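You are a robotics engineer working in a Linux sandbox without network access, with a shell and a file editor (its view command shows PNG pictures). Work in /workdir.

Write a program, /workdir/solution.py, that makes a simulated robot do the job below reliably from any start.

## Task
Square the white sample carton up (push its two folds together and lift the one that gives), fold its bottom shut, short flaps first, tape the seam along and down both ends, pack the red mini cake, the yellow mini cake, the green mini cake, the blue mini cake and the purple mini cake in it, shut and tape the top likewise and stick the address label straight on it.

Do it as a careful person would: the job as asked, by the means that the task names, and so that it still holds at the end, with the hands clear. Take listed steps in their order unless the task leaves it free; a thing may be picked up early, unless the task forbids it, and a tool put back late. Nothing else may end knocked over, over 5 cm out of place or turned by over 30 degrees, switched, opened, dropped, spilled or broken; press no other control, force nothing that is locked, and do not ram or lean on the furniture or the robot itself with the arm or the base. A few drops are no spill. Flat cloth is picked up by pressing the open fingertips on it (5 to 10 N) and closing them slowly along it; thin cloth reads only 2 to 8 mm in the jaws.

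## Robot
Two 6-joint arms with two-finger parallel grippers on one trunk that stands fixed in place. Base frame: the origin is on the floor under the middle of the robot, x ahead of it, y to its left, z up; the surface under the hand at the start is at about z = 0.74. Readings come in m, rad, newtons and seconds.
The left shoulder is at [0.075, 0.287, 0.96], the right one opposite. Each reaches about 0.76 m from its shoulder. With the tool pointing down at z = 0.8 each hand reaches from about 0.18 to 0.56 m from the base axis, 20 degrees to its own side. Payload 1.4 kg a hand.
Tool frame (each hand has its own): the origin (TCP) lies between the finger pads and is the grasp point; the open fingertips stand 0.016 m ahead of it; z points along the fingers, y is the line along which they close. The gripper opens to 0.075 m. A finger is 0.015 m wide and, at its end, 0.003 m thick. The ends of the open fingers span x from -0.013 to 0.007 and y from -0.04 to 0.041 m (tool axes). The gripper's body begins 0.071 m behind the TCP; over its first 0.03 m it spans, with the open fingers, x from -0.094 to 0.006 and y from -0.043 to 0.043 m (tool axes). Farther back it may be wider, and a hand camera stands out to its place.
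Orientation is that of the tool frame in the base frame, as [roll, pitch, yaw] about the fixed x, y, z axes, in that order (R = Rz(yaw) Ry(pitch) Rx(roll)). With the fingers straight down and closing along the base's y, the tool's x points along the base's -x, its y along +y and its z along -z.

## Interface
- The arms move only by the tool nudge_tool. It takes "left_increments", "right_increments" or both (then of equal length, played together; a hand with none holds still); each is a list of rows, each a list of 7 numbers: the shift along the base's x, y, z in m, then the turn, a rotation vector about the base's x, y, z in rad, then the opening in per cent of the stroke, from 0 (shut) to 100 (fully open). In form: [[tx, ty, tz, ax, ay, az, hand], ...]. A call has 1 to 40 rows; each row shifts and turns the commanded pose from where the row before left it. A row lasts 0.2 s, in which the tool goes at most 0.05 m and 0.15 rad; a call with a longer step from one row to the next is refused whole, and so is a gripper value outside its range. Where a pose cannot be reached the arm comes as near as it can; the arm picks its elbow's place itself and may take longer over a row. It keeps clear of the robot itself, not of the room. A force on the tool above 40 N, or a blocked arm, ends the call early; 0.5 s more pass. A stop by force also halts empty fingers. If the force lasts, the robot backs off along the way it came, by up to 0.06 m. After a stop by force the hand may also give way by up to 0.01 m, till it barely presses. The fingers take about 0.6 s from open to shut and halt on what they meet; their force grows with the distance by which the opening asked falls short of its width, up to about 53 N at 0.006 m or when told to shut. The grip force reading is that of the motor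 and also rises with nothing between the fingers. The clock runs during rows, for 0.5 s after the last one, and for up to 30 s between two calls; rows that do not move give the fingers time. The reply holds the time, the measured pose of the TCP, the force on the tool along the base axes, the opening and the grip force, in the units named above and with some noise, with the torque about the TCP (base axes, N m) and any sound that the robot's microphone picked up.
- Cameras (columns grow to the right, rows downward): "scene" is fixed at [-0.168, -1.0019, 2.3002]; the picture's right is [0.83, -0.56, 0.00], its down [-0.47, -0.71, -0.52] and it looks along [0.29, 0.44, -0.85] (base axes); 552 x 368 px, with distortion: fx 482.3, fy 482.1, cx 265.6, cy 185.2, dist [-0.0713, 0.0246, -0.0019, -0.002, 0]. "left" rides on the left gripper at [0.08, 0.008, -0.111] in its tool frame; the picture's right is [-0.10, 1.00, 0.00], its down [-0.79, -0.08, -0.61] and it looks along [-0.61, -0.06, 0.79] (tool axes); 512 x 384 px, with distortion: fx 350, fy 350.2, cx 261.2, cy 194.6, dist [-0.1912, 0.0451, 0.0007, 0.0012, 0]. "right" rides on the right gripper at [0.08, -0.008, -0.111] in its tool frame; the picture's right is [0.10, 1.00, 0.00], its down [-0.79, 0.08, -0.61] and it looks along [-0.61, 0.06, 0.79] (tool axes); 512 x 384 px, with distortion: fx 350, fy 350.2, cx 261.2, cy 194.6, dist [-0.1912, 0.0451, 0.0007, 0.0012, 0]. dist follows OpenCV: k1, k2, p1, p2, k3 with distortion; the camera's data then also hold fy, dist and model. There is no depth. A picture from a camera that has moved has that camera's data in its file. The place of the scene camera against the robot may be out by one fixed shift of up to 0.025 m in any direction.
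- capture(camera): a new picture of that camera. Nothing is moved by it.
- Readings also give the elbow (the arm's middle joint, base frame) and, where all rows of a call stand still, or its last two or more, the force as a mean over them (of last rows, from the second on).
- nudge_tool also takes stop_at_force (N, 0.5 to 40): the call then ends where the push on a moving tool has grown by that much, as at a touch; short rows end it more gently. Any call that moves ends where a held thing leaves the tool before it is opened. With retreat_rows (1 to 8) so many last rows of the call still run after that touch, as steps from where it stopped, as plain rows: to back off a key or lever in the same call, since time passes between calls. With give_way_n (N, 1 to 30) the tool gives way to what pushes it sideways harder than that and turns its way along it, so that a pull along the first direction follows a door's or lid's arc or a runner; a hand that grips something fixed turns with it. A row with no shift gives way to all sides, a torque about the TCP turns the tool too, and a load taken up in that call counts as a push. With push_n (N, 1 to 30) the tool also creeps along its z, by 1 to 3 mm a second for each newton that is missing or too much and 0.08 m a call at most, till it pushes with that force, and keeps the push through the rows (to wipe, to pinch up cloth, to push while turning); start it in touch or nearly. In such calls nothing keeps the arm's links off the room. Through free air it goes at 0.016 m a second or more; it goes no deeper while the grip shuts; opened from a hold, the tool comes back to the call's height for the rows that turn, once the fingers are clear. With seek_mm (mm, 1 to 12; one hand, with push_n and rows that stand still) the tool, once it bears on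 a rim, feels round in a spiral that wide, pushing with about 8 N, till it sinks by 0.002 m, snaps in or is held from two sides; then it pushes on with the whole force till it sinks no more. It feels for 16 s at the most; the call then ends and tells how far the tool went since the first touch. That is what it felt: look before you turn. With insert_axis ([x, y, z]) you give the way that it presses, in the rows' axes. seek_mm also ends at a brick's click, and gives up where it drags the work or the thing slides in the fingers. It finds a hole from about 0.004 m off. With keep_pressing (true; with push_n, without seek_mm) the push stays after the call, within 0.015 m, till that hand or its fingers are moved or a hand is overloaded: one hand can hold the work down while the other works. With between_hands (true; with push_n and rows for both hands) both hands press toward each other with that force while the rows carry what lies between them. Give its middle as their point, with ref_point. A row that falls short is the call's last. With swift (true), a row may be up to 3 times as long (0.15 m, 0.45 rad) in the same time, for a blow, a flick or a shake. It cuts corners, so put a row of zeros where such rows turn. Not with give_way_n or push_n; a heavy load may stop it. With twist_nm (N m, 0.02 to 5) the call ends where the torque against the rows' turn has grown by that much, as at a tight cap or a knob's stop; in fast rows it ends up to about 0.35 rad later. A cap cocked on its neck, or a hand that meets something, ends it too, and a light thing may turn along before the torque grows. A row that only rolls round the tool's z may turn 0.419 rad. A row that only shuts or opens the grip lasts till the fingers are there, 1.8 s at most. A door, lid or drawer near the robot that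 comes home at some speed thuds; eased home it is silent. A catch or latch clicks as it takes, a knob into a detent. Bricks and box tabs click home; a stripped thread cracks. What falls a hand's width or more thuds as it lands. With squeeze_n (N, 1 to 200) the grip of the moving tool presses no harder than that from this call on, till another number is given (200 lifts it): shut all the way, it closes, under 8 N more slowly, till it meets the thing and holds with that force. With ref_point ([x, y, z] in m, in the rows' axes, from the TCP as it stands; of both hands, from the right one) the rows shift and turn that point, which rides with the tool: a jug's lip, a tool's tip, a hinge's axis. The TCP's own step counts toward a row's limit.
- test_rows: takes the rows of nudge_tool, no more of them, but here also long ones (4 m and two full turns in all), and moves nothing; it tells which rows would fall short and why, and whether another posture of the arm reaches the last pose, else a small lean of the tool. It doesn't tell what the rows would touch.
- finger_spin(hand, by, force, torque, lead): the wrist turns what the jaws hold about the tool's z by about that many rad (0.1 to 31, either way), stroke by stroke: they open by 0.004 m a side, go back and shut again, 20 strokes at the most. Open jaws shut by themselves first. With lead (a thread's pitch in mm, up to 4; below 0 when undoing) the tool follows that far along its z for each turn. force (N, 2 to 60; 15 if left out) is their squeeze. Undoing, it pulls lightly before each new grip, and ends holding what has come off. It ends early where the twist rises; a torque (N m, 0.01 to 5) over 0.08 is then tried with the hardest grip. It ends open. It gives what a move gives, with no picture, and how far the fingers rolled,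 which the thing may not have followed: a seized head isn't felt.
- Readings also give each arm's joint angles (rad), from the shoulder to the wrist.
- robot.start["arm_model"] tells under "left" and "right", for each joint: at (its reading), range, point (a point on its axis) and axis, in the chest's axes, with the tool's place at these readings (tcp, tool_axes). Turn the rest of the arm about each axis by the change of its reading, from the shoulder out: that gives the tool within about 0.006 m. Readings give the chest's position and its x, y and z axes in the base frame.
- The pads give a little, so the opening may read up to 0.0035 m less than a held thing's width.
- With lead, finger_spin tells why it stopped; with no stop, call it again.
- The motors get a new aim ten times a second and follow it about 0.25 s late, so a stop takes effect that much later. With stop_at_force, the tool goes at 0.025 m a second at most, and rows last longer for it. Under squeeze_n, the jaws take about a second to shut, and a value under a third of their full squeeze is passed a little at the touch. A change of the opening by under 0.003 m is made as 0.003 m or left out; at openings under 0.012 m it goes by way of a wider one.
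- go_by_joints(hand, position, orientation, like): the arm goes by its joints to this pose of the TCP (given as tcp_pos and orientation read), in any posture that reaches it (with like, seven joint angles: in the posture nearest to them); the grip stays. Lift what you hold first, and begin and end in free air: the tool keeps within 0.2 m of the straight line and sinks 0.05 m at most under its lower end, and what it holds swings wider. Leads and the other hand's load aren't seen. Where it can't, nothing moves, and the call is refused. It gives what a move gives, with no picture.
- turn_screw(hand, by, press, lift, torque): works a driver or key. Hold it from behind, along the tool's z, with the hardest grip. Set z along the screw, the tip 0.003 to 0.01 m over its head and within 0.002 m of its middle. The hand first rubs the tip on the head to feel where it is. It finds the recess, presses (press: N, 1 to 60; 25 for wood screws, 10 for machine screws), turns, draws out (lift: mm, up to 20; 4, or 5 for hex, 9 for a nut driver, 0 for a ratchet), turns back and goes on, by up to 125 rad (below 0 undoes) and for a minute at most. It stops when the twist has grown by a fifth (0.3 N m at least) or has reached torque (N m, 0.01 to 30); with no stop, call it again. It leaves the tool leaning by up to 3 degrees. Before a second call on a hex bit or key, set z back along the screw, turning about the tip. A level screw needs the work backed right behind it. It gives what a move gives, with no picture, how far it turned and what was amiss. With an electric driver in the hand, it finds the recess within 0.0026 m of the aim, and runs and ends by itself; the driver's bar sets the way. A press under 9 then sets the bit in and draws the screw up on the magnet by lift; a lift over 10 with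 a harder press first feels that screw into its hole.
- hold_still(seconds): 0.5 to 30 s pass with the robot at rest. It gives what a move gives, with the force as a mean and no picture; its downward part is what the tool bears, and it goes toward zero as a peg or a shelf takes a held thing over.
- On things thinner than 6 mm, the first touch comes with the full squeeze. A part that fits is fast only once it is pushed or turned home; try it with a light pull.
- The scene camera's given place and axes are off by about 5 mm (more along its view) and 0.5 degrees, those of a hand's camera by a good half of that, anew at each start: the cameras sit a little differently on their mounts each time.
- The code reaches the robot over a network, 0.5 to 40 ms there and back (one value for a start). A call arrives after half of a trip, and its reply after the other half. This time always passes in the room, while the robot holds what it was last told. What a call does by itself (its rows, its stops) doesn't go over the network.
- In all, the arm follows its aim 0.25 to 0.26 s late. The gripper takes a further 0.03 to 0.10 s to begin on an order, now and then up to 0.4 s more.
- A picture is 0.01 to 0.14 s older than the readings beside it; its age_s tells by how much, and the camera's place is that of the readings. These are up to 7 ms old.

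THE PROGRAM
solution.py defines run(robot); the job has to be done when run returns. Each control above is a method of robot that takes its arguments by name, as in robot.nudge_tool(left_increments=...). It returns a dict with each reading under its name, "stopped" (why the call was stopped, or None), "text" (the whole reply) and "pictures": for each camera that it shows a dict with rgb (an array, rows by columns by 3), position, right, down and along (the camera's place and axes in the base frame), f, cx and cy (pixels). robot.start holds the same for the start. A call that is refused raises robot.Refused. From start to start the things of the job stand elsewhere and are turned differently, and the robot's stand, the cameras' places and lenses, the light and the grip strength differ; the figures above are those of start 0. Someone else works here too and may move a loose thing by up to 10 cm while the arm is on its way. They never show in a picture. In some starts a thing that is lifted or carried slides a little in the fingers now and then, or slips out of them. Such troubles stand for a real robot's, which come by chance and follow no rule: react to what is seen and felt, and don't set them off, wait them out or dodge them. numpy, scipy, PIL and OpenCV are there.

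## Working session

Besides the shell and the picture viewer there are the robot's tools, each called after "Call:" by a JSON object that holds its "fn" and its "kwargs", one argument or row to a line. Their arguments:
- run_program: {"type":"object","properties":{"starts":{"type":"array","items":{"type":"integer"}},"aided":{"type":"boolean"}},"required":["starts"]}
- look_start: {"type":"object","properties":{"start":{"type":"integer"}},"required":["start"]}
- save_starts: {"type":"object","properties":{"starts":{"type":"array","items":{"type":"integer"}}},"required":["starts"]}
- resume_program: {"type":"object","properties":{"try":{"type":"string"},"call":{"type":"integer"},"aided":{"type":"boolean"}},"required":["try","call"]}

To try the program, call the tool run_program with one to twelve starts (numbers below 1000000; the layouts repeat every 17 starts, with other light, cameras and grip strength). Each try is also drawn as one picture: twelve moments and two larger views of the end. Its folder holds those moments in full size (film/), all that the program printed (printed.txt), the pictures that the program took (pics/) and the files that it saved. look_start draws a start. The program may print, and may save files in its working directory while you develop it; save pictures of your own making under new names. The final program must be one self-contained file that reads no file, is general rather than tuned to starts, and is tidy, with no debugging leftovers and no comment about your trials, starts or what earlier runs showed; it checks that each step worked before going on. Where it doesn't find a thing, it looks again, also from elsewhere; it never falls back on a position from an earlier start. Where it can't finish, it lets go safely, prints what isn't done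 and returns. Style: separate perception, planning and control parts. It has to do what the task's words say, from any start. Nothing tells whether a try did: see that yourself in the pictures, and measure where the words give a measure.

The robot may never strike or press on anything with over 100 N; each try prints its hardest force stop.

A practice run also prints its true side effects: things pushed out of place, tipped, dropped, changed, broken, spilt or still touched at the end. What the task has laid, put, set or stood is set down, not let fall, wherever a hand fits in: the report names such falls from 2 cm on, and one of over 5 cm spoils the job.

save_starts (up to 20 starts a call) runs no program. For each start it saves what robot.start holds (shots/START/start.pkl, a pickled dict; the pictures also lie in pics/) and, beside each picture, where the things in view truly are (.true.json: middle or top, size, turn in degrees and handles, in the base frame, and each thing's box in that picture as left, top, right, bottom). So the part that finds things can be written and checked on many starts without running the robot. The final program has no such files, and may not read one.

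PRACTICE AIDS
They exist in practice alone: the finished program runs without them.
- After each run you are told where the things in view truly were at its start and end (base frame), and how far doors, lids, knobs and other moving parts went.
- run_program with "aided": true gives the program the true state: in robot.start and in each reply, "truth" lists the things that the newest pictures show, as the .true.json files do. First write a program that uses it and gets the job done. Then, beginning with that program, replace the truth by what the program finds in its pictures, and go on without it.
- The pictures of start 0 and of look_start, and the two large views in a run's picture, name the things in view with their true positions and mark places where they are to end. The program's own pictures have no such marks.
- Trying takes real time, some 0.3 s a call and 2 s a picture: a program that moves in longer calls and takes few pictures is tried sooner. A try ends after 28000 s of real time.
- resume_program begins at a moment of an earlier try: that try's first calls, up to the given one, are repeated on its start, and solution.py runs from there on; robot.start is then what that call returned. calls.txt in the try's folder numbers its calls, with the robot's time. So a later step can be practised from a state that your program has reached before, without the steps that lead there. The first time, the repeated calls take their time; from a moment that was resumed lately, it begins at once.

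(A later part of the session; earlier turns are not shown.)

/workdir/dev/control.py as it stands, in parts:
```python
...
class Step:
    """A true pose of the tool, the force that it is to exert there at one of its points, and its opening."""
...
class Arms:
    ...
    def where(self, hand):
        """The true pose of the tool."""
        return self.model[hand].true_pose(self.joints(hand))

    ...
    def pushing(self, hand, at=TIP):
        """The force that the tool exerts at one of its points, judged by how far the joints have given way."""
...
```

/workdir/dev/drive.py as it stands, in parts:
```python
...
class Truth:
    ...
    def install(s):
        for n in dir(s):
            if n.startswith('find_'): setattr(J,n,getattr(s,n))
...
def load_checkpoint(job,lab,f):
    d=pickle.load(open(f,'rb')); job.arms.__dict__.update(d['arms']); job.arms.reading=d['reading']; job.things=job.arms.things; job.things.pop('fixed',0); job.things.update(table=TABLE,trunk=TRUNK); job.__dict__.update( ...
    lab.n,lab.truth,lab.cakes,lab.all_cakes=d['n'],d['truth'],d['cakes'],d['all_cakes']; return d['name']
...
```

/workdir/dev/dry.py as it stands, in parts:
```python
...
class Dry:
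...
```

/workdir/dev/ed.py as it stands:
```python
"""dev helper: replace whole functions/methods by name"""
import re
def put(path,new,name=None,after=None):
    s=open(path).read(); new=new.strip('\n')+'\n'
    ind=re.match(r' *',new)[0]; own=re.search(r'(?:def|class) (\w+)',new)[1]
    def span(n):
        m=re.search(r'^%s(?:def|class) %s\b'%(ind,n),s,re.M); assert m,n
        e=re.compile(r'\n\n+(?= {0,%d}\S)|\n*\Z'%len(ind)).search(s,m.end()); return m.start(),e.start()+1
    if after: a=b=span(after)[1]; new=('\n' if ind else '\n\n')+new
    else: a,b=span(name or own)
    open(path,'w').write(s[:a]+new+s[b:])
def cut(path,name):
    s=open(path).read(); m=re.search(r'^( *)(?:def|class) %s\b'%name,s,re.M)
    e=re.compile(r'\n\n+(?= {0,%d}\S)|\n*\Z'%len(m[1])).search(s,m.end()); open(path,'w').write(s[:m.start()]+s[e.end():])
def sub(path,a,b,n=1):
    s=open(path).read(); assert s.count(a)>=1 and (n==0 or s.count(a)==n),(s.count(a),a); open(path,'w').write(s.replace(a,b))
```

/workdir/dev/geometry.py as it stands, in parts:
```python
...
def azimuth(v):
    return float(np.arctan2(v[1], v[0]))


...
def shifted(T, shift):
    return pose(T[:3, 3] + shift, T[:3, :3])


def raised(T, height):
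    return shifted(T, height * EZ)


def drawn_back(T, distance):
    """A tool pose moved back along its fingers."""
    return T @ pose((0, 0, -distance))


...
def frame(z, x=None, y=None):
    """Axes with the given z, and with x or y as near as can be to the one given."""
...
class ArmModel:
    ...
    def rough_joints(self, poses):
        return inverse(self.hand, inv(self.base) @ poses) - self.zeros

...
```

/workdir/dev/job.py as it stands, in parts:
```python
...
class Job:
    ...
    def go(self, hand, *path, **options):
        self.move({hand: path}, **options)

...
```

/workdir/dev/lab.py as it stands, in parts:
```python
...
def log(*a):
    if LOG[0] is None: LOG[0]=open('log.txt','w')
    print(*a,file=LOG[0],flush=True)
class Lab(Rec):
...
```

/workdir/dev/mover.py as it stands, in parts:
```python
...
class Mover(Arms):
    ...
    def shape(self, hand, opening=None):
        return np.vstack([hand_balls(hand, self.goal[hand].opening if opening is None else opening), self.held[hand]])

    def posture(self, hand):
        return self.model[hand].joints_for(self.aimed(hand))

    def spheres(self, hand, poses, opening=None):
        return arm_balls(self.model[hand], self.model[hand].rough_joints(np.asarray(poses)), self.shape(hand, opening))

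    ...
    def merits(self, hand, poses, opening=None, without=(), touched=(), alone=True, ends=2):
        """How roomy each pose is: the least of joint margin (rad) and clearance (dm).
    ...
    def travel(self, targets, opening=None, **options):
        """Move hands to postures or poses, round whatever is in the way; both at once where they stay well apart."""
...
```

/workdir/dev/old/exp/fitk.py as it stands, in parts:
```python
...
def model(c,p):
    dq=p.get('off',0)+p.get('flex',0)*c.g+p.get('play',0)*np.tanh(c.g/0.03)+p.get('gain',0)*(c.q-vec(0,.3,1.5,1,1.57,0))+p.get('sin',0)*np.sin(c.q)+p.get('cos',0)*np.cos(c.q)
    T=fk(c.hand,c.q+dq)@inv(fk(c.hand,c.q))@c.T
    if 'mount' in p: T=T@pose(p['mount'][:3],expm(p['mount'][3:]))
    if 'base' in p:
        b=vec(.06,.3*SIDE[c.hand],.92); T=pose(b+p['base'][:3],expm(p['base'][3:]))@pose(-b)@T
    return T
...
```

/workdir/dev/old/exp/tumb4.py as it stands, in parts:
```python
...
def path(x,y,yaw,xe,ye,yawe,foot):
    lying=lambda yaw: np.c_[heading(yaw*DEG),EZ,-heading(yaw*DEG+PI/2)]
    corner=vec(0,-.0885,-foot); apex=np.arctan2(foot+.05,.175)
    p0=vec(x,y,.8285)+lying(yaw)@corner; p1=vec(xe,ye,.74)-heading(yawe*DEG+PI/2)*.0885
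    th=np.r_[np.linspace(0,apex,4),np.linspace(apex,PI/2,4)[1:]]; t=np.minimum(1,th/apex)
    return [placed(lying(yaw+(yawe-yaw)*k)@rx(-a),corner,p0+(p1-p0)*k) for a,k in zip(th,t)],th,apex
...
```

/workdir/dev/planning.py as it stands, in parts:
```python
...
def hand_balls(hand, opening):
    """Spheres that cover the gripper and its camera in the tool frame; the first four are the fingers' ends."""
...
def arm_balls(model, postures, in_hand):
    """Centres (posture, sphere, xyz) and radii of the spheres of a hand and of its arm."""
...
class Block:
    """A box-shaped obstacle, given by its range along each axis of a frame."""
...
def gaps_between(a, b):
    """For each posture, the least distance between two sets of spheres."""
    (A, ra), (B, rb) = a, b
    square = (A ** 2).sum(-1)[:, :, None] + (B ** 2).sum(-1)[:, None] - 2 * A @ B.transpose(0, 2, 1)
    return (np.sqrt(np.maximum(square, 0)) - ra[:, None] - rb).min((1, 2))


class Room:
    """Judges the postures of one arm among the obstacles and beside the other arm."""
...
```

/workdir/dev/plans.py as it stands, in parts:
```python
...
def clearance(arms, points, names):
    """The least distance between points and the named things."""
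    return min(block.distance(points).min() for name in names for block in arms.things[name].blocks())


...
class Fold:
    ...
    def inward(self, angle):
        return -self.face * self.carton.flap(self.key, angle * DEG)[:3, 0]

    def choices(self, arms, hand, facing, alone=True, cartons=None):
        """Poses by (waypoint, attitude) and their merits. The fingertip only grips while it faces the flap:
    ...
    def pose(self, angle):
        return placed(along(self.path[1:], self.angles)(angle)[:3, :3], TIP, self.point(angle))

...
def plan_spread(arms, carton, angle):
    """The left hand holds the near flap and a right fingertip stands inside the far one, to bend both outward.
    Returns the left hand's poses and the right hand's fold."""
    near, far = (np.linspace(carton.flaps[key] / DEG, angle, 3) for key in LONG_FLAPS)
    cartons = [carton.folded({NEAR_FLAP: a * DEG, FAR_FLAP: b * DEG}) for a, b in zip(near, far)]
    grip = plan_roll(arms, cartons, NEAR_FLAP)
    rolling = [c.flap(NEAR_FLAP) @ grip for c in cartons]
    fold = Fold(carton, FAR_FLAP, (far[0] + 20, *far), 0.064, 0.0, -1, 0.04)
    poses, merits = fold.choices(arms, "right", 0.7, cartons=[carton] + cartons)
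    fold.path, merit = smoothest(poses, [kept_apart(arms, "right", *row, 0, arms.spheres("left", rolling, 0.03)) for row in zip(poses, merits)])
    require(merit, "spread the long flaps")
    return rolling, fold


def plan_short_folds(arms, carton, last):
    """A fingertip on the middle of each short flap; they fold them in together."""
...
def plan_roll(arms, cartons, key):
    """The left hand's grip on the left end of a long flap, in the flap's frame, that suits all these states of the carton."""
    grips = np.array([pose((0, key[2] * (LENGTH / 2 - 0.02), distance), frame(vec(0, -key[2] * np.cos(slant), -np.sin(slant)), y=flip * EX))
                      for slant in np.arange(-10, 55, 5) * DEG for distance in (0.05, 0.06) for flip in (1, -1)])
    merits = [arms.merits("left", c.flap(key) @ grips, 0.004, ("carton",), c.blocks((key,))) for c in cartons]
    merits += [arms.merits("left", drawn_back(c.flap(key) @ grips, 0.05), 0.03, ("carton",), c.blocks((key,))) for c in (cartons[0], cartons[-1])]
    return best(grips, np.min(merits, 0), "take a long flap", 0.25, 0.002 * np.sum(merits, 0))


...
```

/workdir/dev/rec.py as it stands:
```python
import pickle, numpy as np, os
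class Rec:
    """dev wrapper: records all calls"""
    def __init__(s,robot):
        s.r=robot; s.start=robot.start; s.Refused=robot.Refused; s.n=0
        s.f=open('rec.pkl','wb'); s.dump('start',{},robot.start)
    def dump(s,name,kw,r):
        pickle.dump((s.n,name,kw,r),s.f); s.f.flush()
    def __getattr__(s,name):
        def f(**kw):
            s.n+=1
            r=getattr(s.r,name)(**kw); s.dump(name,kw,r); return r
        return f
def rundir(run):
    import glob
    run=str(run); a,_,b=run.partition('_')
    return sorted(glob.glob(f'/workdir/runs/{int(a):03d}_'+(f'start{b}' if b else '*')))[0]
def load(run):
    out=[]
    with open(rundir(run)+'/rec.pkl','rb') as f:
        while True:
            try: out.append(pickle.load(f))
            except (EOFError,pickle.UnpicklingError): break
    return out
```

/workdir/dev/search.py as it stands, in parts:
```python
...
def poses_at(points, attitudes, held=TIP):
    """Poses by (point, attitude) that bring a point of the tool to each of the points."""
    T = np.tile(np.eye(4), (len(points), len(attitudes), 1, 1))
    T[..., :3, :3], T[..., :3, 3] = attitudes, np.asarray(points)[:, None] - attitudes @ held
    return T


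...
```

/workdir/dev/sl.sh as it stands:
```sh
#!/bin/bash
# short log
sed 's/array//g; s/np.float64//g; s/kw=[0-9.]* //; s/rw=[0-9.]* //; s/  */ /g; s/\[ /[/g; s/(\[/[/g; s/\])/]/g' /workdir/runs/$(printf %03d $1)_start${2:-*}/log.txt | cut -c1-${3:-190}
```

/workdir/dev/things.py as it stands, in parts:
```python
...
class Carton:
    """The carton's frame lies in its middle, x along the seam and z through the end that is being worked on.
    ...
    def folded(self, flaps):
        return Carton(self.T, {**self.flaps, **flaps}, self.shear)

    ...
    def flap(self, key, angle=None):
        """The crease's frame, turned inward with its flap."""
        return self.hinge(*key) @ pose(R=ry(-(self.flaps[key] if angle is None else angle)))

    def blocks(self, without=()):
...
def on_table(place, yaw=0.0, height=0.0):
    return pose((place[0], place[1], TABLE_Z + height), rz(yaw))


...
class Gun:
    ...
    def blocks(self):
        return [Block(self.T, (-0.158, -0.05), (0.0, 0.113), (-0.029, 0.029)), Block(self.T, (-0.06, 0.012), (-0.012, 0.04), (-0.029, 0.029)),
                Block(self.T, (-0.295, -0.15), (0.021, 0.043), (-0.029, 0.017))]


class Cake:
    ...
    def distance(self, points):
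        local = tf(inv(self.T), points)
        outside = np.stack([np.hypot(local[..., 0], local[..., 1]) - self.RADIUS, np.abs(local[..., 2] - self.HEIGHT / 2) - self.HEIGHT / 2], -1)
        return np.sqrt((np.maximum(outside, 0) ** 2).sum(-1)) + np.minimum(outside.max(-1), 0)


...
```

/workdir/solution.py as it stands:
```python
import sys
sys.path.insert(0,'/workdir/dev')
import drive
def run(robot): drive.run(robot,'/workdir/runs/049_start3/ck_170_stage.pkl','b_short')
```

```bash
cd /workdir/dev; cat > dbg.py <<'E'
from dry import *
def ck(pattern):
    f=sorted(glob.glob('/workdir/runs/'+pattern))[-1]
    d=Dry(pickle.load(open(f,'rb'))['reading']); job=Job(d); load_checkpoint(job,d,f); d.T=dict(job.arms.aim); return job
def att(T):
    z=T[:3,2]; a=azimuth(z); p=np.arcsin(-z[2]); R=(rz(a)@ry(p-PI/2)@FINGERS_DOWN).T@T[:3,:3]
    return tuple(round(x/DEG) for x in (a,p,azimuth(R[:,0])))
def why(arms,hand,T,opening=None,carton=None,skip=(),ends=2):
    m=arms.model[hand]; q=m.rough_joints(T); M=np.minimum(q-JOINT_LOW,JOINT_HIGH-q); M[2]=min(M[2],.6*(q[2]-ELBOW_STRAIGHT-.2))
    S=arms.shape(hand,opening)[ends:]; C,R=arm_balls(m,q,S); w=[]
    for name,t in arms.things.items():
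        bl=(carton or t).blocks(skip) if name=='carton' else t.blocks()
        D=np.array([b.distance(C[0])-R for b in bl]); k,j=np.unravel_index(D.argmin(),D.shape); w.append((D.min(),'%s%d/b%d'%(name,k,j+ends)))
    w.append((Room(m,S,[Block(np.eye(4),(5,6),(5,6),(5,6))]).clearance(q)[0],'self'))
    return '%s %s J%d %.2f '%(tf(T,TIP),att(T),M.argmin()+1,M.min())+' '.join('%s %.0f'%(n,1000*d) for d,n in sorted(w)[:2])
E
cat > /tmp/a.py <<'E'
import sys; sys.path.insert(0,'/workdir/dev')
from dbg import *
import plans,search
plans.require=search.require=lambda m,w:print(w,m)
job=ck('049_start3/ck_170_stage*'); arms=job.arms; c=job.carton
rolling,fold=plan_spread(arms,c,-50)
for T,a in zip(rolling,(0,-25,-50)):
    print(why(arms,'left',T,.004,c.folded({NEAR_FLAP:a*DEG}),(NEAR_FLAP,))); print('   ',why(arms,'left',drawn_back(T,.05),.03,c.folded({NEAR_FLAP:a*DEG}),(NEAR_FLAP,)))
for T in fold.path: print(why(arms,'right',T,0),gaps_between(arms.spheres('right',T,0),arms.spheres('left',rolling,.03)))
E
python /tmp/a.py
```

```text
take a long flap -0.04117905886996395
spread the long flaps -0.057900698828695085
[ 0.338 -0.125  0.975] (-91, 50, -1) J3 0.49 carton7/b5 -5 trunk1/b36 129
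    [ 0.339 -0.093  1.013] (-91, 50, -1) J3 0.47 carton7/b3 15 trunk1/b36 139
[ 0.318 -0.124  0.97 ] (-64, 44, 36) J3 0.77 carton7/b5 20 trunk1/b34 96
    [ 0.303 -0.092  1.005] (-64, 44, 36) J3 0.79 carton7/b3 28 trunk1/b33 98
[ 0.302 -0.124  0.958] (-48, 30, 62) J3 0.97 carton7/b3 43 trunk1/b33 57
    [ 0.273 -0.092  0.982] (-48, 30, 62) J3 0.88 trunk1/b32 46 carton7/b3 62
[ 0.473 -0.236  1.02 ] (-15, 40, 25) J3 0.85 carton9/b28 15 trunk0/b38 176 [0.033 0.037 0.067]
[ 0.473 -0.236  0.98 ] (-30, 20, 25) J5 0.63 carton9/b28 -0 trunk0/b38 176 [-0.008  0.002  0.033]
[ 0.494 -0.236  0.989] (-15, 30, 50) J3 0.86 carton11/b2 8 trunk0/b38 176 [0.009 0.029 0.052]
[ 0.527 -0.236  0.989] (-15, 30, 50) J6 0.95 carton11/b4 -13 trunk0/b38 176 [0.031 0.058 0.081]
[ 0.555 -0.237  0.972] (-15, 30, 50) J3 0.95 carton11/b6 -16 trunk0/b38 175 [0.057 0.082 0.105]
```

```bash
cd /workdir/dev; python - <<'E'
from ed import *
sub('plans.py','''    grips = np.array([pose((0, key[2] * (LENGTH / 2 - 0.02), distance), frame(vec(0, -key[2] * np.cos(slant), -np.sin(slant)), y=flip * EX))
                      for slant in np.arange(-10, 55, 5) * DEG for distance in (0.05, 0.06) for flip in (1, -1)])''','''    grips = np.array([pose((0, key[2] * (LENGTH / 2 - inset), distance), frame(vec(0, -key[2] * np.cos(slant), -np.sin(slant)), y=flip * EX))
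                      for slant in np.arange(-10, 70, 5) * DEG for inset, distance in ((0.02, 0.05), (0.02, 0.06), (0.04, 0.07)) for flip in (1, -1)])''')
sub('plans.py','fold.choices(arms, "right", 0.7, cartons','fold.choices(arms, "right", (0, 0.65, 0.8, 0.8), cartons')
E
python /tmp/a.py; python dry.py /workdir/runs/049_start3/ck_170_stage.pkl b_short
```

```text
take a long flap 0.35398326661985063
spread the long flaps 0.18590331153439
[ 0.338 -0.146  0.986] (-91, 45, -1) J3 0.50 carton7/b5 15 trunk1/b36 127
    [ 0.339 -0.11   1.021] (-91, 45, -1) J3 0.49 carton7/b3 19 trunk1/b36 139
[ 0.313 -0.145  0.98 ] (-68, 40, 33) J3 0.77 carton7/b7 31 trunk1/b34 94
    [ 0.299 -0.11   1.012] (-68, 40, 33) J3 0.80 carton7/b3 32 trunk1/b33 97
[ 0.293 -0.145  0.965] (-53, 27, 59) J3 0.98 trunk1/b33 54 carton7/b3 59
    [ 0.266 -0.109  0.987] (-53, 27, 59) J3 0.87 trunk1/b32 45 carton7/b3 66
[ 0.473 -0.236  1.02 ] (30, 40, -75) J6 0.48 carton11/b2 32 trunk0/b38 174 [0.041 0.072 0.111]
[ 0.473 -0.236  0.98 ] (30, 40, -75) J6 0.48 carton9/b20 16 self 175 [0.048 0.064 0.084]
[ 0.494 -0.236  0.989] (15, 30, -75) J6 0.73 carton11/b2 9 self 173 [0.032 0.057 0.083]
[ 0.527 -0.236  0.989] (15, 30, -75) J6 0.71 carton11/b4 -14 trunk0/b38 176 [0.05  0.065 0.104]
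[ 0.555 -0.237  0.972] (15, 40, -75) J6 0.70 carton11/b7 -12 trunk0/b38 174 [0.056 0.081 0.129]
b_spread    22s cpu 0.6 
b_short     29s cpu 1.1 
total 52 s
```

Call:
{"fn": "resume_program", "kwargs": {
  "try": "049_start3",
  "call": 170,
  "aided": true
}}

```text
start 3: the program ran to its end; ended at 323 s after 36 calls; force stops 0; side effects: none; picture: runs/050_start3/film.png
truly, at the start (base frame, m): white sample carton middle [0.372, -0.214, 0.742], turned -88.0 degrees; mini cake middle [0.294, 0.19, 0.76], turned 18.0 degrees; white sample carton inside top [0.327, -0.216, 0.828], turned -88.0 degrees; mini cake middle [0.327, 0.031, 0.76], turned -106.0 degrees; mini cake middle [0.42, -0.016, 0.76], turned -171.0 degrees; mini cake middle [0.541, -0.087, 0.76], turned 9.0 degrees; mini cake middle [0.376, 0.221, 0.76], turned -108.0 degrees; address label middle [0.537, 0.071, 0.815], turned -88.0 degrees; white sample carton left bottom flap middle [0.28, -0.183, 0.749], turned to 0.0 degrees (shut 90.0, open 0.0); white sample carton left wall middle [0.37, -0.179, 0.749], turned to 2.0 degrees (shut 90.0, open 0.0); white sample carton front bottom flap middle [0.278, -0.218, 0.742], turned to 0.0 degrees (shut 90.0, open 0.0); white sample carton left top flap middle [0.46, -0.175, 0.749], turned to 0.0 degrees (shut 90.0, open 0.0); white sample carton front top flap middle [0.465, -0.21, 0.742], turned to 0.0 degrees (shut 90.0, open 0.0); white sample carton back bottom flap middle [0.285, -0.388, 0.752], turned to 0.0 degrees (shut 90.0, open 0.0); white sample carton back wall middle [0.379, -0.384, 0.752], turned to 178.0 degrees (shut 90.0, open 0.0); white sample carton right bottom flap middle [0.29, -0.423, 0.745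], turned to -0.0 degrees (shut 90.0, open 0.0)
truly, at the end (base frame, m): white sample carton middle [0.322, -0.227, 0.876], turned -65.0 degrees; mini cake middle [0.294, 0.19, 0.76], turned 18.0 degrees; white sample carton inside top [0.4, -0.19, 0.921], turned -65.0 degrees; mini cake middle [0.327, 0.031, 0.76], turned -106.0 degrees; mini cake middle [0.42, 0.05, 0.76], turned 174.0 degrees; mini cake middle [0.546, -0.051, 0.76], turned 9.0 degrees; mini cake middle [0.376, 0.221, 0.76], turned -108.0 degrees; address label middle [0.537, 0.071, 0.815], turned -88.0 degrees; white sample carton front bottom flap middle [0.3, -0.237, 0.962], turned to -32.5 degrees (shut 90.0, open 0.0); white sample carton left bottom flap middle [0.352, -0.149, 0.964], turned to 15.6 degrees (shut 90.0, open 0.0); white sample carton right bottom flap middle [0.455, -0.36, 0.966], turned to -1.8 degrees (shut 90.0, open 0.0); white sample carton back bottom flap middle [0.485, -0.271, 0.97], turned to 5.8 degrees (shut 90.0, open 0.0); white sample carton left wall middle [0.355, -0.137, 0.876], turned to 49.9 degrees (shut 90.0, open 0.0); white sample carton right wall middle [0.457, -0.358, 0.876], turned to 49.9 degrees (shut 90.0, open 0.0); white sample carton back wall middle [0.49, -0.269, 0.876], turned to 130.1 degrees (shut 90.0, open 0.0); white sample carton left top flap middle [0.356, -0.138, 0.786], turned to 0.8 degrees (shut 90.0, open 0.0)
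truly, parts that move: white sample carton left bottom flap turns from 90 (shut) to 0 (open) degrees: 0 at the start, 0 to 31.1 on the way, 15.6 at the end; white sample carton left wall turns from 90 (shut) to 0 (open) degrees: 2 at the start, 2 to 93.7 on the way, 49.9 at the end; white sample carton front bottom flap turns from 90 (shut) to 0 (open) degrees: 0 at the start, -58 to 0.5 on the way, -32.5 at the end; white sample carton left top flap turns from 90 (shut) to 0 (open) degrees: 0 at the start, 0 to 0.8 on the way, 0.8 at the end; white sample carton front top flap turns from 90 (shut) to 0 (open) degrees: 0 at the start, -14.3 to 0 on the way, -10 at the end; white sample carton back bottom flap turns from 90 (shut) to 0 (open) degrees: 0 at the start, -19.1 to 26.7 on the way, 5.8 at the end; white sample carton back wall turns from 90 (shut) to 0 (open) degrees: 178 at the start, 86.3 to 178 on the way, 130.1 at the end; white sample carton right bottom flap turns from 90 (shut) to 0 (open) degrees: -0 at the start, -5.1 to 1.9 on the way, -1.8 at the end
FAILED 203 the short flaps are not down
```

```bash
cd /workdir/dev; ./sl.sh 50 3 | grep -v '^ ' | tail -8; python trace.py 50_3 170 230 | cut -c1-150
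```

```text
SEE 187 at [0.434 -0.212 0.876] yaw -88.9 z[0. -0. 1.] shear 3.6 LRNF 0 0 -25 6 / 1 0 -1 1 off [11. 15. -0. 0. 0. 2.] fit 0.0017
CK 187 b_spread t=290
SEE 203 at [0.406 -0.248 0.876] yaw -64.9 z[-0.01 -0. 1. ] shear 40.1 LRNF 16 -2 -32 6 / 1 -9 -10 1 off [-28. -36. -0. 0. -0. 24.] fit 0.0043
Traceback (most recent call last):
geometry.Failure: the short flaps are not down

CK 203 b_spread t=323
END at [0.417 -0.239 0.876] yaw -56.7 z[-0.14 -0.15 0.98] shear 40.1 LRNF 16 -2 -32 6 / 1 -9 -10 1
171 l*[340 -110 1026] w35 r*[473 -238 1023] w0 [0.423 -0.226 0.876] yaw -90.8 z[-0. -0. 1.] shear 5.8 LRNF 0 0 0 10 / 1 0 0 0 x^-0
172 l*[340 -110 1026] w35 r[473 -238 1023] w0 [0.423 -0.226 0.876] yaw -90.8 z[-0. -0. 1.] shear 5.8 LRNF 0 0 0 10 / 1 0 0 0 x^-0
173 l*[340 -143 988] w35 r[473 -238 1023] w0 [0.423 -0.226 0.876] yaw -90.8 z[-0. -0. 1.] shear 5.8 LRNF 0 0 0 10 / 1 0 0 0 x^-0
174 l*[339 -146 989] w35 r[473 -238 1023] w0 [0.423 -0.226 0.876] yaw -90.8 z[-0. -0. 1.] shear 5.8 LRNF 0 0 0 10 / 1 0 0 0 x^-0
175 l*[338 -146 984] w35 r[473 -238 1023] w0 [0.423 -0.226 0.876] yaw -90.8 z[-0. -0. 1.] shear 5.8 LRNF 0 0 0 10 / 1 0 0 0 x^-0
176 l*[338 -147 985] w35 r[473 -238 1023] w0 [0.423 -0.226 0.876] yaw -90.8 z[-0. -0. 1.] shear 5.8 LRNF 0 0 0 10 / 1 0 0 0 x^-0
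177 l*[338 -147 985] w2 r[473 -238 1023] w0 [0.426 -0.227 0.876] yaw -91.0 z[-0. -0. 1.] shear 5.7 LRNF 0 0 0 10 / 1 0 0 0 x^-0
178 l[338 -147 985] w2 r*[473 -238 985] w0 [0.426 -0.226 0.876] yaw -90.9 z[-0. -0. 1.] shear 5.7 LRNF 0 0 0 10 / 1 0 0 0 x^-0
179 l*[306 -137 964] w2 r*[535 -239 947] w0 [0.449 -0.204 0.878] yaw -86.1 z[-0. 0.01 1.] shear 4.8 LRNF 0 0 -50 1 / 1 0 0 1 x^1
180 l[306 -137 964] w2 r[535 -239 947] w0 [0.449 -0.204 0.878] yaw -86.1 z[-0. 0.01 1.] shear 4.8 LRNF 0 0 -50 2 / 1 0 0 1 x^1
181 l*[318 -138 980] w2 r*[473 -236 1016] w0 [0.435 -0.212 0.877] yaw -88.9 z[0. 0. 1.] shear 3.7 LRNF 0 0 -26 6 / 1 0 -1 1 x^0
182 l*[299 -109 1014] w26 r[473 -237 1016] w0 [0.434 -0.211 0.876] yaw -88.9 z[-0. -0. 1.] shear 3.6 LRNF 0 0 -25 6 / 1 0 -1 1 x^-0
183 l*[341 -48 1066] w74 r*[299 -339 1086] w75 [0.434 -0.212 0.876] yaw -89.0 z[-0. -0. 1.] shear 3.6 LRNF 0 0 -25 6 / 1 0 -1 1 x^-0
184 l[341 -48 1066] w74 r[299 -339 1086] w75 [0.434 -0.212 0.876] yaw -89.0 z[-0. -0. 1.] shear 3.6 LRNF 0 0 -25 6 / 1 0 -1 1 x^-0
188 l*[432 -67 999] w0 r*[436 -359 993] w0 [0.434 -0.211 0.876] yaw -89.0 z[0. 0. 1.] shear 3.6 LRNF 0 0 -25 6 / 1 0 -1 1 x^-0
189 l*[432 -66 987] w0 r*[436 -358 984] w0 [0.434 -0.212 0.876] yaw -89.0 z[-0. -0. 1.] shear 3.6 LRNF 0 0 -25 6 / 1 0 -1 1 x^0
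190 l*[429 -90 984] w0 r*[433 -331 985] w0 [0.434 -0.209 0.876] yaw -88.7 z[-0. -0. 1.] shear 3.6 LRNF 2 2 -25 6 / 1 0 -1 1 x^0
191 l*[426 -116 967] w0 r*[439 -308 970] w0 [0.457 -0.218 0.876] yaw -57.0 z[0. 0. 1.] shear 32.5 LRNF 2 -1 -25 6 / 1 0 -1 1 x^-0
192 l*[436 -127 954] w0 r*[437 -285 965] w0 [0.458 -0.214 0.876] yaw -56.9 z[-0. 0. 1.] shear 50.9 LRNF 4 -3 -26 6 / 1 0 -1 1 x^0
193 l*[436 -136 942] w0 r*[447 -274 961] w0 [0.463 -0.209 0.876] yaw -54.9 z[0. 0. 1.] shear 62.0 LRNF 12 -4 -29 6 / 1 0 -2 1 x^0
194 l*[436 -143 939] w0 r*[448 -278 937] w0 [0.468 -0.211 0.875] yaw -54.4 z[-0.02 -0.02 1.] shear 70.3 LRNF 28 -4 -44 6 / 1 0 -14 1 x^-0
195 l*[447 -150 936] w0 r*[450 -292 911] w0 [0.48 -0.208 0.874] yaw -53.3 z[-0.06 -0.04 1.] shear 70.3 LRNF 30 -4 -57 6 / 1 -9 -14 1 x^-0
196 l*[447 -155 934] w0 r*[451 -294 910] w0 [0.48 -0.208 0.874] yaw -53.3 z[-0.06 -0.04 1.] shear 70.3 LRNF 31 -5 -58 6 / 1 -9 -14 1 x^-0
197 l[448 -155 934] w0 r[451 -294 910] w0 [0.48 -0.208 0.874] yaw -53.3 z[-0.06 -0.04 1.] shear 70.3 LRNF 31 -5 -58 6 / 1 -9 -14 1 x^-0
198 l*[438 -139 953] w0 r*[436 -291 949] w0 [0.461 -0.223 0.89] yaw -63.2 z[0.07 -0.04 1.] shear 63.9 LRNF 16 -5 -39 6 / 1 -9 -11 1 x^-4
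199 l*[383 -52 1083] w74 r*[310 -326 1089] w75 [0.406 -0.248 0.876] yaw -64.9 z[-0.01 -0. 1.] shear 40.1 LRNF 16 -2 -32 6 / 1 -9 -10 1 x^0
200 l[382 -52 1083] w74 r[309 -325 1089] w75 [0.406 -0.248 0.876] yaw -64.9 z[-0.01 -0. 1.] shear 40.1 LRNF 16 -2 -32 6 / 1 -9 -10 1 x^0
```

```bash
cd /workdir/dev; cat > /tmp/a.py <<'E'
import sys; sys.path.insert(0,'/workdir/dev')
from dbg import *
job=ck('050_start3/ck_187*'); arms=job.arms; c=job.carton
folds=plan_short_folds(arms,c,127)
for h,f in folds.items():
    for T,a in zip(f.path[1:],f.angles): print(h,a,att(T),T[:3,:3].T@f.inward(a))
E
python /tmp/a.py; grep -l -i "drag\|fric" old/exp/*.py; cat old/exp/exp13.py | head -50; ./sl.sh 27 3 170 | head -30
```

```text
left -18.5 (-90, 20, 25) [-0.581  0.225  0.782]
left 5 (-90, 20, 25) [-0.252  0.069  0.965]
left 30 (-90, 30, 25) [-0.015 -0.036  0.999]
left 55 (-90, 40, 25) [ 0.225 -0.133  0.965]
left 80 (-90, 50, 25) [ 0.45  -0.219  0.866]
left 105 (-60, 60, 50) [ 0.539 -0.426  0.727]
left 127 (-60, 60, 50) [ 0.787 -0.435  0.437]
right -18.5 (45, 20, 0) [-0.538  0.64   0.549]
right 5 (60, 20, 0) [-0.221  0.459  0.86 ]
right 30 (60, 30, 0) [0.048 0.4   0.915]
right 55 (60, 50, 0) [0.136 0.265 0.955]
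right 80 (60, 60, 0) [0.359 0.081 0.93 ]
right 105 (60, 60, 0) [ 0.682 -0.119  0.722]
right 127 (60, 70, 0) [ 0.775 -0.277  0.568]
from lab2 import *
def run(robot):
    r,arms,_=mover(robot,'6_3','survey'); arms.look('scene')
    h='right'; arms.things['carton']=[upright_block((.372,-.3),(.14,.21),.014)]
    for name,wall,t,sx,op in (('down','left wall',0,-1,STROKE),('flat 35','back wall',35,-1,STROKE),('flat 50','back wall',50,-1,STROKE),('back 35','back wall',-35,-1,STROKE),('flat 50','left wall',50,-1,STROKE)):
        c=r.truth[wall]['centre']; d=heading((55 if t>=0 else -100)*DEG); z=d*np.sin(t*DEG)-EZ*np.cos(t*DEG)
        T=lambda y,zz=c[2]+.003: placed(frame(z,x=sx*d),TIP,(c[0],c[1]+y,zz))
        arms.travel(h,T(0,.79),op)
        arms.go(h,Step(T(0)),Step(T(0),-15*EZ),speed=.05); out=[]
        for y in (-.04,.04,0):
            arms.go(h,Step(T(y),-15*EZ),speed=.04); out+=['%.0f'%(1000*(tip(arms.where(h))[1]-c[1])),'F %.1f'%arms.pushing(h)[1],'c %.0f |'%(1000*(r.now.get(wall,{}).get('centre',[0,np.nan])[1]-c[1]))]
        log(name,wall,*out,tip(arms.where(h))[2]-c[2])
        arms.go(h,T(0),T(0,.79))
down left wall -9 F -4.2 c -5 | 14 F 3.7 c 10 | 10 F -1.2 c 10 | -0.0008946233045707963
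flat 35 back wall -15 F -4.2 c -7 | -3 F 7.2 c -2 | -7 F 1.5 c -2 | -0.0009147624324612469
flat 50 back wall -41 F -0.1 c -1 | 40 F 1.0 c -1 | 1 F 0.2 c -1 | 0.0005247145710066681
back 35 back wall -26 F -4.9 c -16 | 8 F 9.1 c 15 | 3 F -2.5 c 16 | -0.0022535955585407663
flat 50 left wall -40 F -1.2 c 0 | 35 F 1.2 c 0 | -1 F -1.3 c 0 | 0.0007844731568555918
```

```bash
cd /workdir; cat > dev/old/exp/fric.py <<'E'
import sys; sys.path.insert(0,'/workdir/dev')
from drive import *
def begin(robot,pattern):
    ck=sorted(glob.glob('/workdir/runs/'+pattern))[-1]
    lab=Lab(robot); Truth(lab,3).install()
    class S: start=pickle.load(open(ck,'rb'))['reading']
    job=Job(S); job.arms.robot=lab; load_checkpoint(job,lab,ck); return job
def run(robot):
    job=begin(robot,'049_start3/ck_170_stage*'); arms=job.arms; h='right'; P=vec(.50,-.45,TABLE_Z)
    arms.travel({'left':PARK['left']})
    for tilt,az in [(0,0)]+[(t,a) for a in (0,45,90,135,180) for t in (8,16,25,35,45,55)]:
        n=rz(az*DEG)@ry(tilt*DEG)@EZ; R0=Rotation.align_vectors([-EZ],[n])[0].as_matrix()
        poses=poses_at([P],np.array([rz(a*DEG)@R0 for a in range(0,360,10)]))[0]
        m=np.minimum(arms.merits(h,poses,0,('table',)),.2)-.01*np.abs(arms.model[h].rough_joints(poses)-arms.posture(h)).max(1); T=poses[m.argmax()]
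        low=(tf(T,hand_balls(h,0)[6:,:3])[:,2]-hand_balls(h,0)[6:,3]).min()-TABLE_Z
        if m.max()<0: log(tilt,az,'no reach'); continue
        try: arms.travel({h:raised(T,.02)},0)
        except Failure as e: log(tilt,az,e); continue
        arms.go(h,T,Step(T,-10*EZ),speed=.05); a=arms.where(h)
        arms.go(h,Step(shifted(T,-.03*EY),-10*EZ),speed=.05); b=arms.where(h)
        log(tilt,az,'n',-a[2,:3],'moved %.0f'%(1000*(tf(a,TIP)-tf(b,TIP))[1]),'z %.1f'%(1000*(tf(b,TIP)[2]-TABLE_Z)),'F',arms.pushing(h).round(1),'low %.3f'%low)
        arms.go(h,b,raised(b,.02))
E
printf "import sys\nsys.path.insert(0,'/workdir/dev/old/exp')\nfrom fric import run\n" > solution.py
```

```text
(no output)
```

Call:
{"fn": "resume_program", "kwargs": {
  "try": "049_start3",
  "call": 170,
  "aided": true
}}

```text
start 3: the program crashed; ended at 371 s after 59 calls; force stops 0; side effects: none; picture: runs/051_start3/film.png
truly, at the start (base frame, m): white sample carton middle [0.372, -0.214, 0.742], turned -88.0 degrees; mini cake middle [0.294, 0.19, 0.76], turned 18.0 degrees; white sample carton inside top [0.327, -0.216, 0.828], turned -88.0 degrees; mini cake middle [0.327, 0.031, 0.76], turned -106.0 degrees; mini cake middle [0.42, -0.016, 0.76], turned -171.0 degrees; mini cake middle [0.541, -0.087, 0.76], turned 9.0 degrees; mini cake middle [0.376, 0.221, 0.76], turned -108.0 degrees; address label middle [0.537, 0.071, 0.815], turned -88.0 degrees; white sample carton left bottom flap middle [0.28, -0.183, 0.749], turned to 0.0 degrees (shut 90.0, open 0.0); white sample carton left wall middle [0.37, -0.179, 0.749], turned to 2.0 degrees (shut 90.0, open 0.0); white sample carton front bottom flap middle [0.278, -0.218, 0.742], turned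 to 0.0 degrees (shut 90.0, open 0.0); white sample carton left top flap middle [0.46, -0.175, 0.749], turned to 0.0 degrees (shut 90.0, open 0.0); white sample carton front top flap middle [0.465, -0.21, 0.742], turned to 0.0 degrees (shut 90.0, open 0.0); white sample carton back bottom flap middle [0.285, -0.388, 0.752], turned to 0.0 degrees (shut 90.0, open 0.0); white sample carton back wall middle [0.379, -0.384, 0.752], turned to 178.0 degrees (shut 90.0, open 0.0); white sample carton right bottom flap middle [0.29, -0.423, 0.745], turned to -0.0 degrees (shut 90.0, open 0.0)
truly, at the end (base frame, m): white sample carton middle [0.337, -0.217, 0.876], turned -91.0 degrees; mini cake middle [0.294, 0.19, 0.76], turned 18.0 degrees; mini cake middle [0.327, 0.031, 0.76], turned -106.0 degrees; mini cake middle [0.42, 0.05, 0.76], turned 174.0 degrees; mini cake middle [0.546, -0.051, 0.76], turned 9.0 degrees; mini cake middle [0.376, 0.221, 0.76], turned -108.0 degrees; address label middle [0.537, 0.071, 0.815], turned -88.0 degrees; white sample carton right top flap middle [0.421, -0.348, 0.787], turned to 0.0 degrees (shut 90.0, open 0.0); white sample carton right wall middle [0.421, -0.348, 0.876], turned to 84.2 degrees (shut 90.0, open 0.0); red tape gun middle [0.457, -0.682, 0.769], turned 12.0 degrees; white sample carton right bottom flap middle [0.421, -0.348, 0.966], turned to -0.5 degrees (shut 90.0, open 0.0); white sample carton back wall middle [0.509, -0.236, 0.876], turned to 95.8 degrees (shut 90.0, open 0.0); white sample carton front top flap middle [0.338, -0.217, 0.783], turned to 1.3 degrees (shut 90.0, open 0.0); white sample carton back bottom flap middle [0.502, -0.236, 0.97], turned to 9.8 degrees (shut 90.0, open 0.0); white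 sample carton left top flap middle [0.425, -0.105, 0.787], turned to 0.8 degrees (shut 90.0, open 0.0); white sample carton front bottom flap middle [0.337, -0.217, 0.97], turned to 0.4 degrees (shut 90.0, open 0.0)
truly, parts that move: white sample carton left bottom flap turns from 90 (shut) to 0 (open) degrees: 0 at the start, 0 to 0 on the way, -0 at the end; white sample carton left wall turns from 90 (shut) to 0 (open) degrees: 2 at the start, 2 to 84.2 on the way, 84.2 at the end; white sample carton front bottom flap turns from 90 (shut) to 0 (open) degrees: 0 at the start, 0 to 0.4 on the way, 0.4 at the end; white sample carton left top flap turns from 90 (shut) to 0 (open) degrees: 0 at the start, 0 to 0.8 on the way, 0.8 at the end; white sample carton front top flap turns from 90 (shut) to 0 (open) degrees: 0 at the start, 0 to 1.3 on the way, 1.3 at the end; white sample carton back bottom flap turns from 90 (shut) to 0 (open) degrees: 0 at the start, 0 to 9.8 on the way, 9.8 at the end; white sample carton back wall turns from 90 (shut) to 0 (open) degrees: 178 at the start, 95.8 to 178 on the way, 95.8 at the end; white sample carton right bottom flap turns from 90 (shut) to 0 (open) degrees: -0 at the start, -0.5 to -0 on the way, -0.5 at the end
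Traceback (most recent call last):
  File "/workdir/dev/old/exp/fric.py", line 20, in run
    arms.go(h,Step(shifted(T,-.03*EY),-10*EZ),speed=.05); b=arms.where(h)
    ~~~~~~~^^^^^^^^^^^^^^^^^^^^^^^^^^^^^^^^^^^^^^^^^^^^^
  File "/workdir/dev/control.py", line 133, in go
    return self.follow({hand: path}, **options)
           ~~~~~~~~~~~^^^^^^^^^^^^^^^^^^^^^^^^^
  File "/workdir/dev/control.py", line 123, in follow
    d, sent = difference(a.T, b.T), difference(self.command_for(hand, a), self.command_for(hand, b))
                                                                          ~~~~~~~~~~~~~~~~^^^^^^^^^
  File "/workdir/dev/control.py", line 91, in command_for
    raise Failure("a pose is beyond the reach of the %s arm" % hand)
geometry.Failure: a pose is beyond the reach of the right arm
```

```bash
cd /workdir/dev; ./sl.sh 51 3
```

```text
0 0 n [0.004 -0. 1. ] moved 4 z -4.1 F [-0.5 -3.5 -9.7] low 0.053
8 0 n [0.131 -0.006 0.991] moved 4 z -2.7 F [-0.2 -3.6 -10.1] low 0.053
16 0 n [0.267 -0.004 0.964] moved 4 z -1.9 F [-0.2 -3.3 -10.3] low 0.053
25 0 n [0.41 -0.008 0.912] moved 3 z -0.7 F [-0.5 -3.3 -9.7] low 0.050
35 0 n [0.562 -0.006 0.827] moved 2 z -0.2 F [-1. -3.5 -8.3] low 0.043
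45 0 n [0.692 -0.004 0.722] moved 2 z 0.8 F [-1.3 -3.6 -8.4] low 0.018
55 0 n [0.809 0.004 0.588] moved 5 z 0.3 F [-1.7 -4.4 -6.4] low -0.008
8 45 n [0.096 0.087 0.992] moved 5 z -3.0 F [-0.2 -3.5 -10.4] low 0.052
16 45 n [0.19 0.179 0.965] moved 2 z -2.3 F [-0.7 -3.9 -9. ] low 0.051
25 45 n [0.296 0.28 0.913] moved 3 z -1.0 F [0.3 -3.4 -11.2] low 0.047
35 45 n [0.402 0.387 0.83 ] moved 3 z -0.3 F [-0.2 -3.3 -10.3] low 0.041
45 45 n [0.497 0.487 0.718] moved 3 z -0.4 F [-0.9 -3.6 -9.4] low 0.034
55 45 n [0.58 0.565 0.586] moved 2 z -0.2 F [-1.9 -4.1 -8.7] low 0.015
8 90 n [0.01 0.138 0.99 ] moved 4 z -3.7 F [-0.6 -3.1 -7.5] low 0.051
```

```bash
cd /workdir/dev
cat > /tmp/a.py <<'E'
import sys; sys.path.insert(0,'/workdir/dev')
from dbg import *
job=ck('049_start3/ck_170_stage*'); arms=job.arms
def grips(key):
    half=(WIDTH,LENGTH)[key[1]]/2
    M=[(y,d,s,t,f) for y in np.linspace(-half+.025,half-.025,9) for d in (.07,) for s in range(-70,71,10) for t in (-10,0,10) for f in (1,-1)]
    return M,np.array([pose((0,y,d),ry(t*DEG)@frame(vec(0,np.sin(s*DEG),-np.cos(s*DEG)),y=f*EX)) for y,d,s,t,f in M])
for z in (HEIGHT/2+FLAP,TOP):
  for x in (.42,.46):
    for yaw in (-100,-85,-72,-60):
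        c=Carton(on_table((x,-.24),yaw*DEG,z)); out=[]
        if z<.1: c=c.folded({k:PI/2 for k in c.flaps if k[0]<0})
        for hand,key,last in (('left',FAR_FLAP,-45),('right',NEAR_FLAP,-45),('right',FAR_FLAP,-45),('right',RIGHT_FLAP,55),('right',LEFT_FLAP,55)):
            M,G=grips(key); b=c if last<0 else c.folded({k:-22*DEG for k in LONG_FLAPS})
            cs=[b.folded({key:a*DEG}) for a in (0,last/2,last)]
            m=np.min([arms.merits(hand,k.flap(key)@G,.004,('carton',),k.blocks((key,))) for k in cs]+[arms.merits(hand,drawn_back(k.flap(key)@G,.04),.03,('carton',),k.blocks((key,))) for k in cs[:2]],0)
            out.append('%.2f(%d,%d,%d)'%(m.max(),M[m.argmax()][0]*1000,*M[m.argmax()][2:4]))
        print('%.2f'%z,x,yaw,*out)
E
python /tmp/a.py
```

```text
0.14 0.42 -100 -0.62(96,-70,-10) 0.39(-72,-30,10) -0.29(96,70,-10) 0.41(61,30,10) 0.33(-61,-40,10)
0.14 0.42 -85 -0.41(96,-70,-10) 0.30(-96,-30,10) -0.71(96,60,-10) 0.41(61,30,10) 0.34(-61,-30,10)
0.14 0.42 -72 0.23(48,-70,0) 0.31(96,30,10) -0.67(-96,-60,-10) 0.41(61,40,10) 0.41(-61,-30,10)
0.14 0.42 -60 0.38(48,-60,10) 0.39(72,30,10) -0.29(-96,-70,-10) 0.41(61,40,10) 0.41(-61,-30,10)
0.14 0.46 -100 -0.98(72,-70,-10) 0.43(-72,-30,10) -0.47(96,70,-10) 0.41(61,30,10) 0.28(-61,-40,0)
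0.14 0.46 -85 -0.59(96,-70,-10) 0.33(-96,-40,10) -0.76(96,70,-10) 0.41(61,40,10) 0.33(-61,-40,10)
0.14 0.46 -72 0.01(72,-70,0) 0.35(72,50,10) -0.66(-96,-70,-10) 0.41(61,40,10) 0.41(-61,-30,10)
0.14 0.46 -60 0.24(48,-70,10) 0.44(72,30,10) -0.43(-96,-70,-10) 0.38(61,40,0) 0.41(-61,-30,10)
0.05 0.42 -100 -0.58(96,-70,-10) 0.43(-48,0,10) -0.28(96,70,0) 0.46(30,20,10) 0.41(-61,-30,10)
0.05 0.42 -85 -0.33(96,-70,-10) 0.38(-72,10,10) -0.57(96,60,-10) 0.46(30,20,10) 0.41(-61,-30,10)
0.05 0.42 -72 0.24(48,-70,10) 0.36(72,-10,10) -0.52(-96,-70,-10) 0.41(61,30,10) 0.41(-61,-30,10)
0.05 0.42 -60 0.46(48,-60,10) 0.43(48,0,10) -0.28(-96,-70,0) 0.41(61,30,10) 0.41(-61,-30,10)
0.05 0.46 -100 -0.90(96,-70,-10) 0.46(-72,-10,10) -0.42(96,70,-10) 0.46(30,20,10) 0.33(-61,-40,10)
0.05 0.46 -85 -0.51(96,-70,-10) 0.38(96,50,10) -0.71(96,70,-10) 0.46(30,20,10) 0.41(-61,-30,10)
0.05 0.46 -72 0.08(48,-70,-10) 0.38(72,0,10) -0.60(-96,-70,-10) 0.41(61,30,10) 0.41(-61,-30,10)
0.05 0.46 -60 0.30(48,-60,-10) 0.50(72,10,10) -0.38(-96,-70,-10) 0.41(61,40,10) 0.41(-61,-30,10)
```

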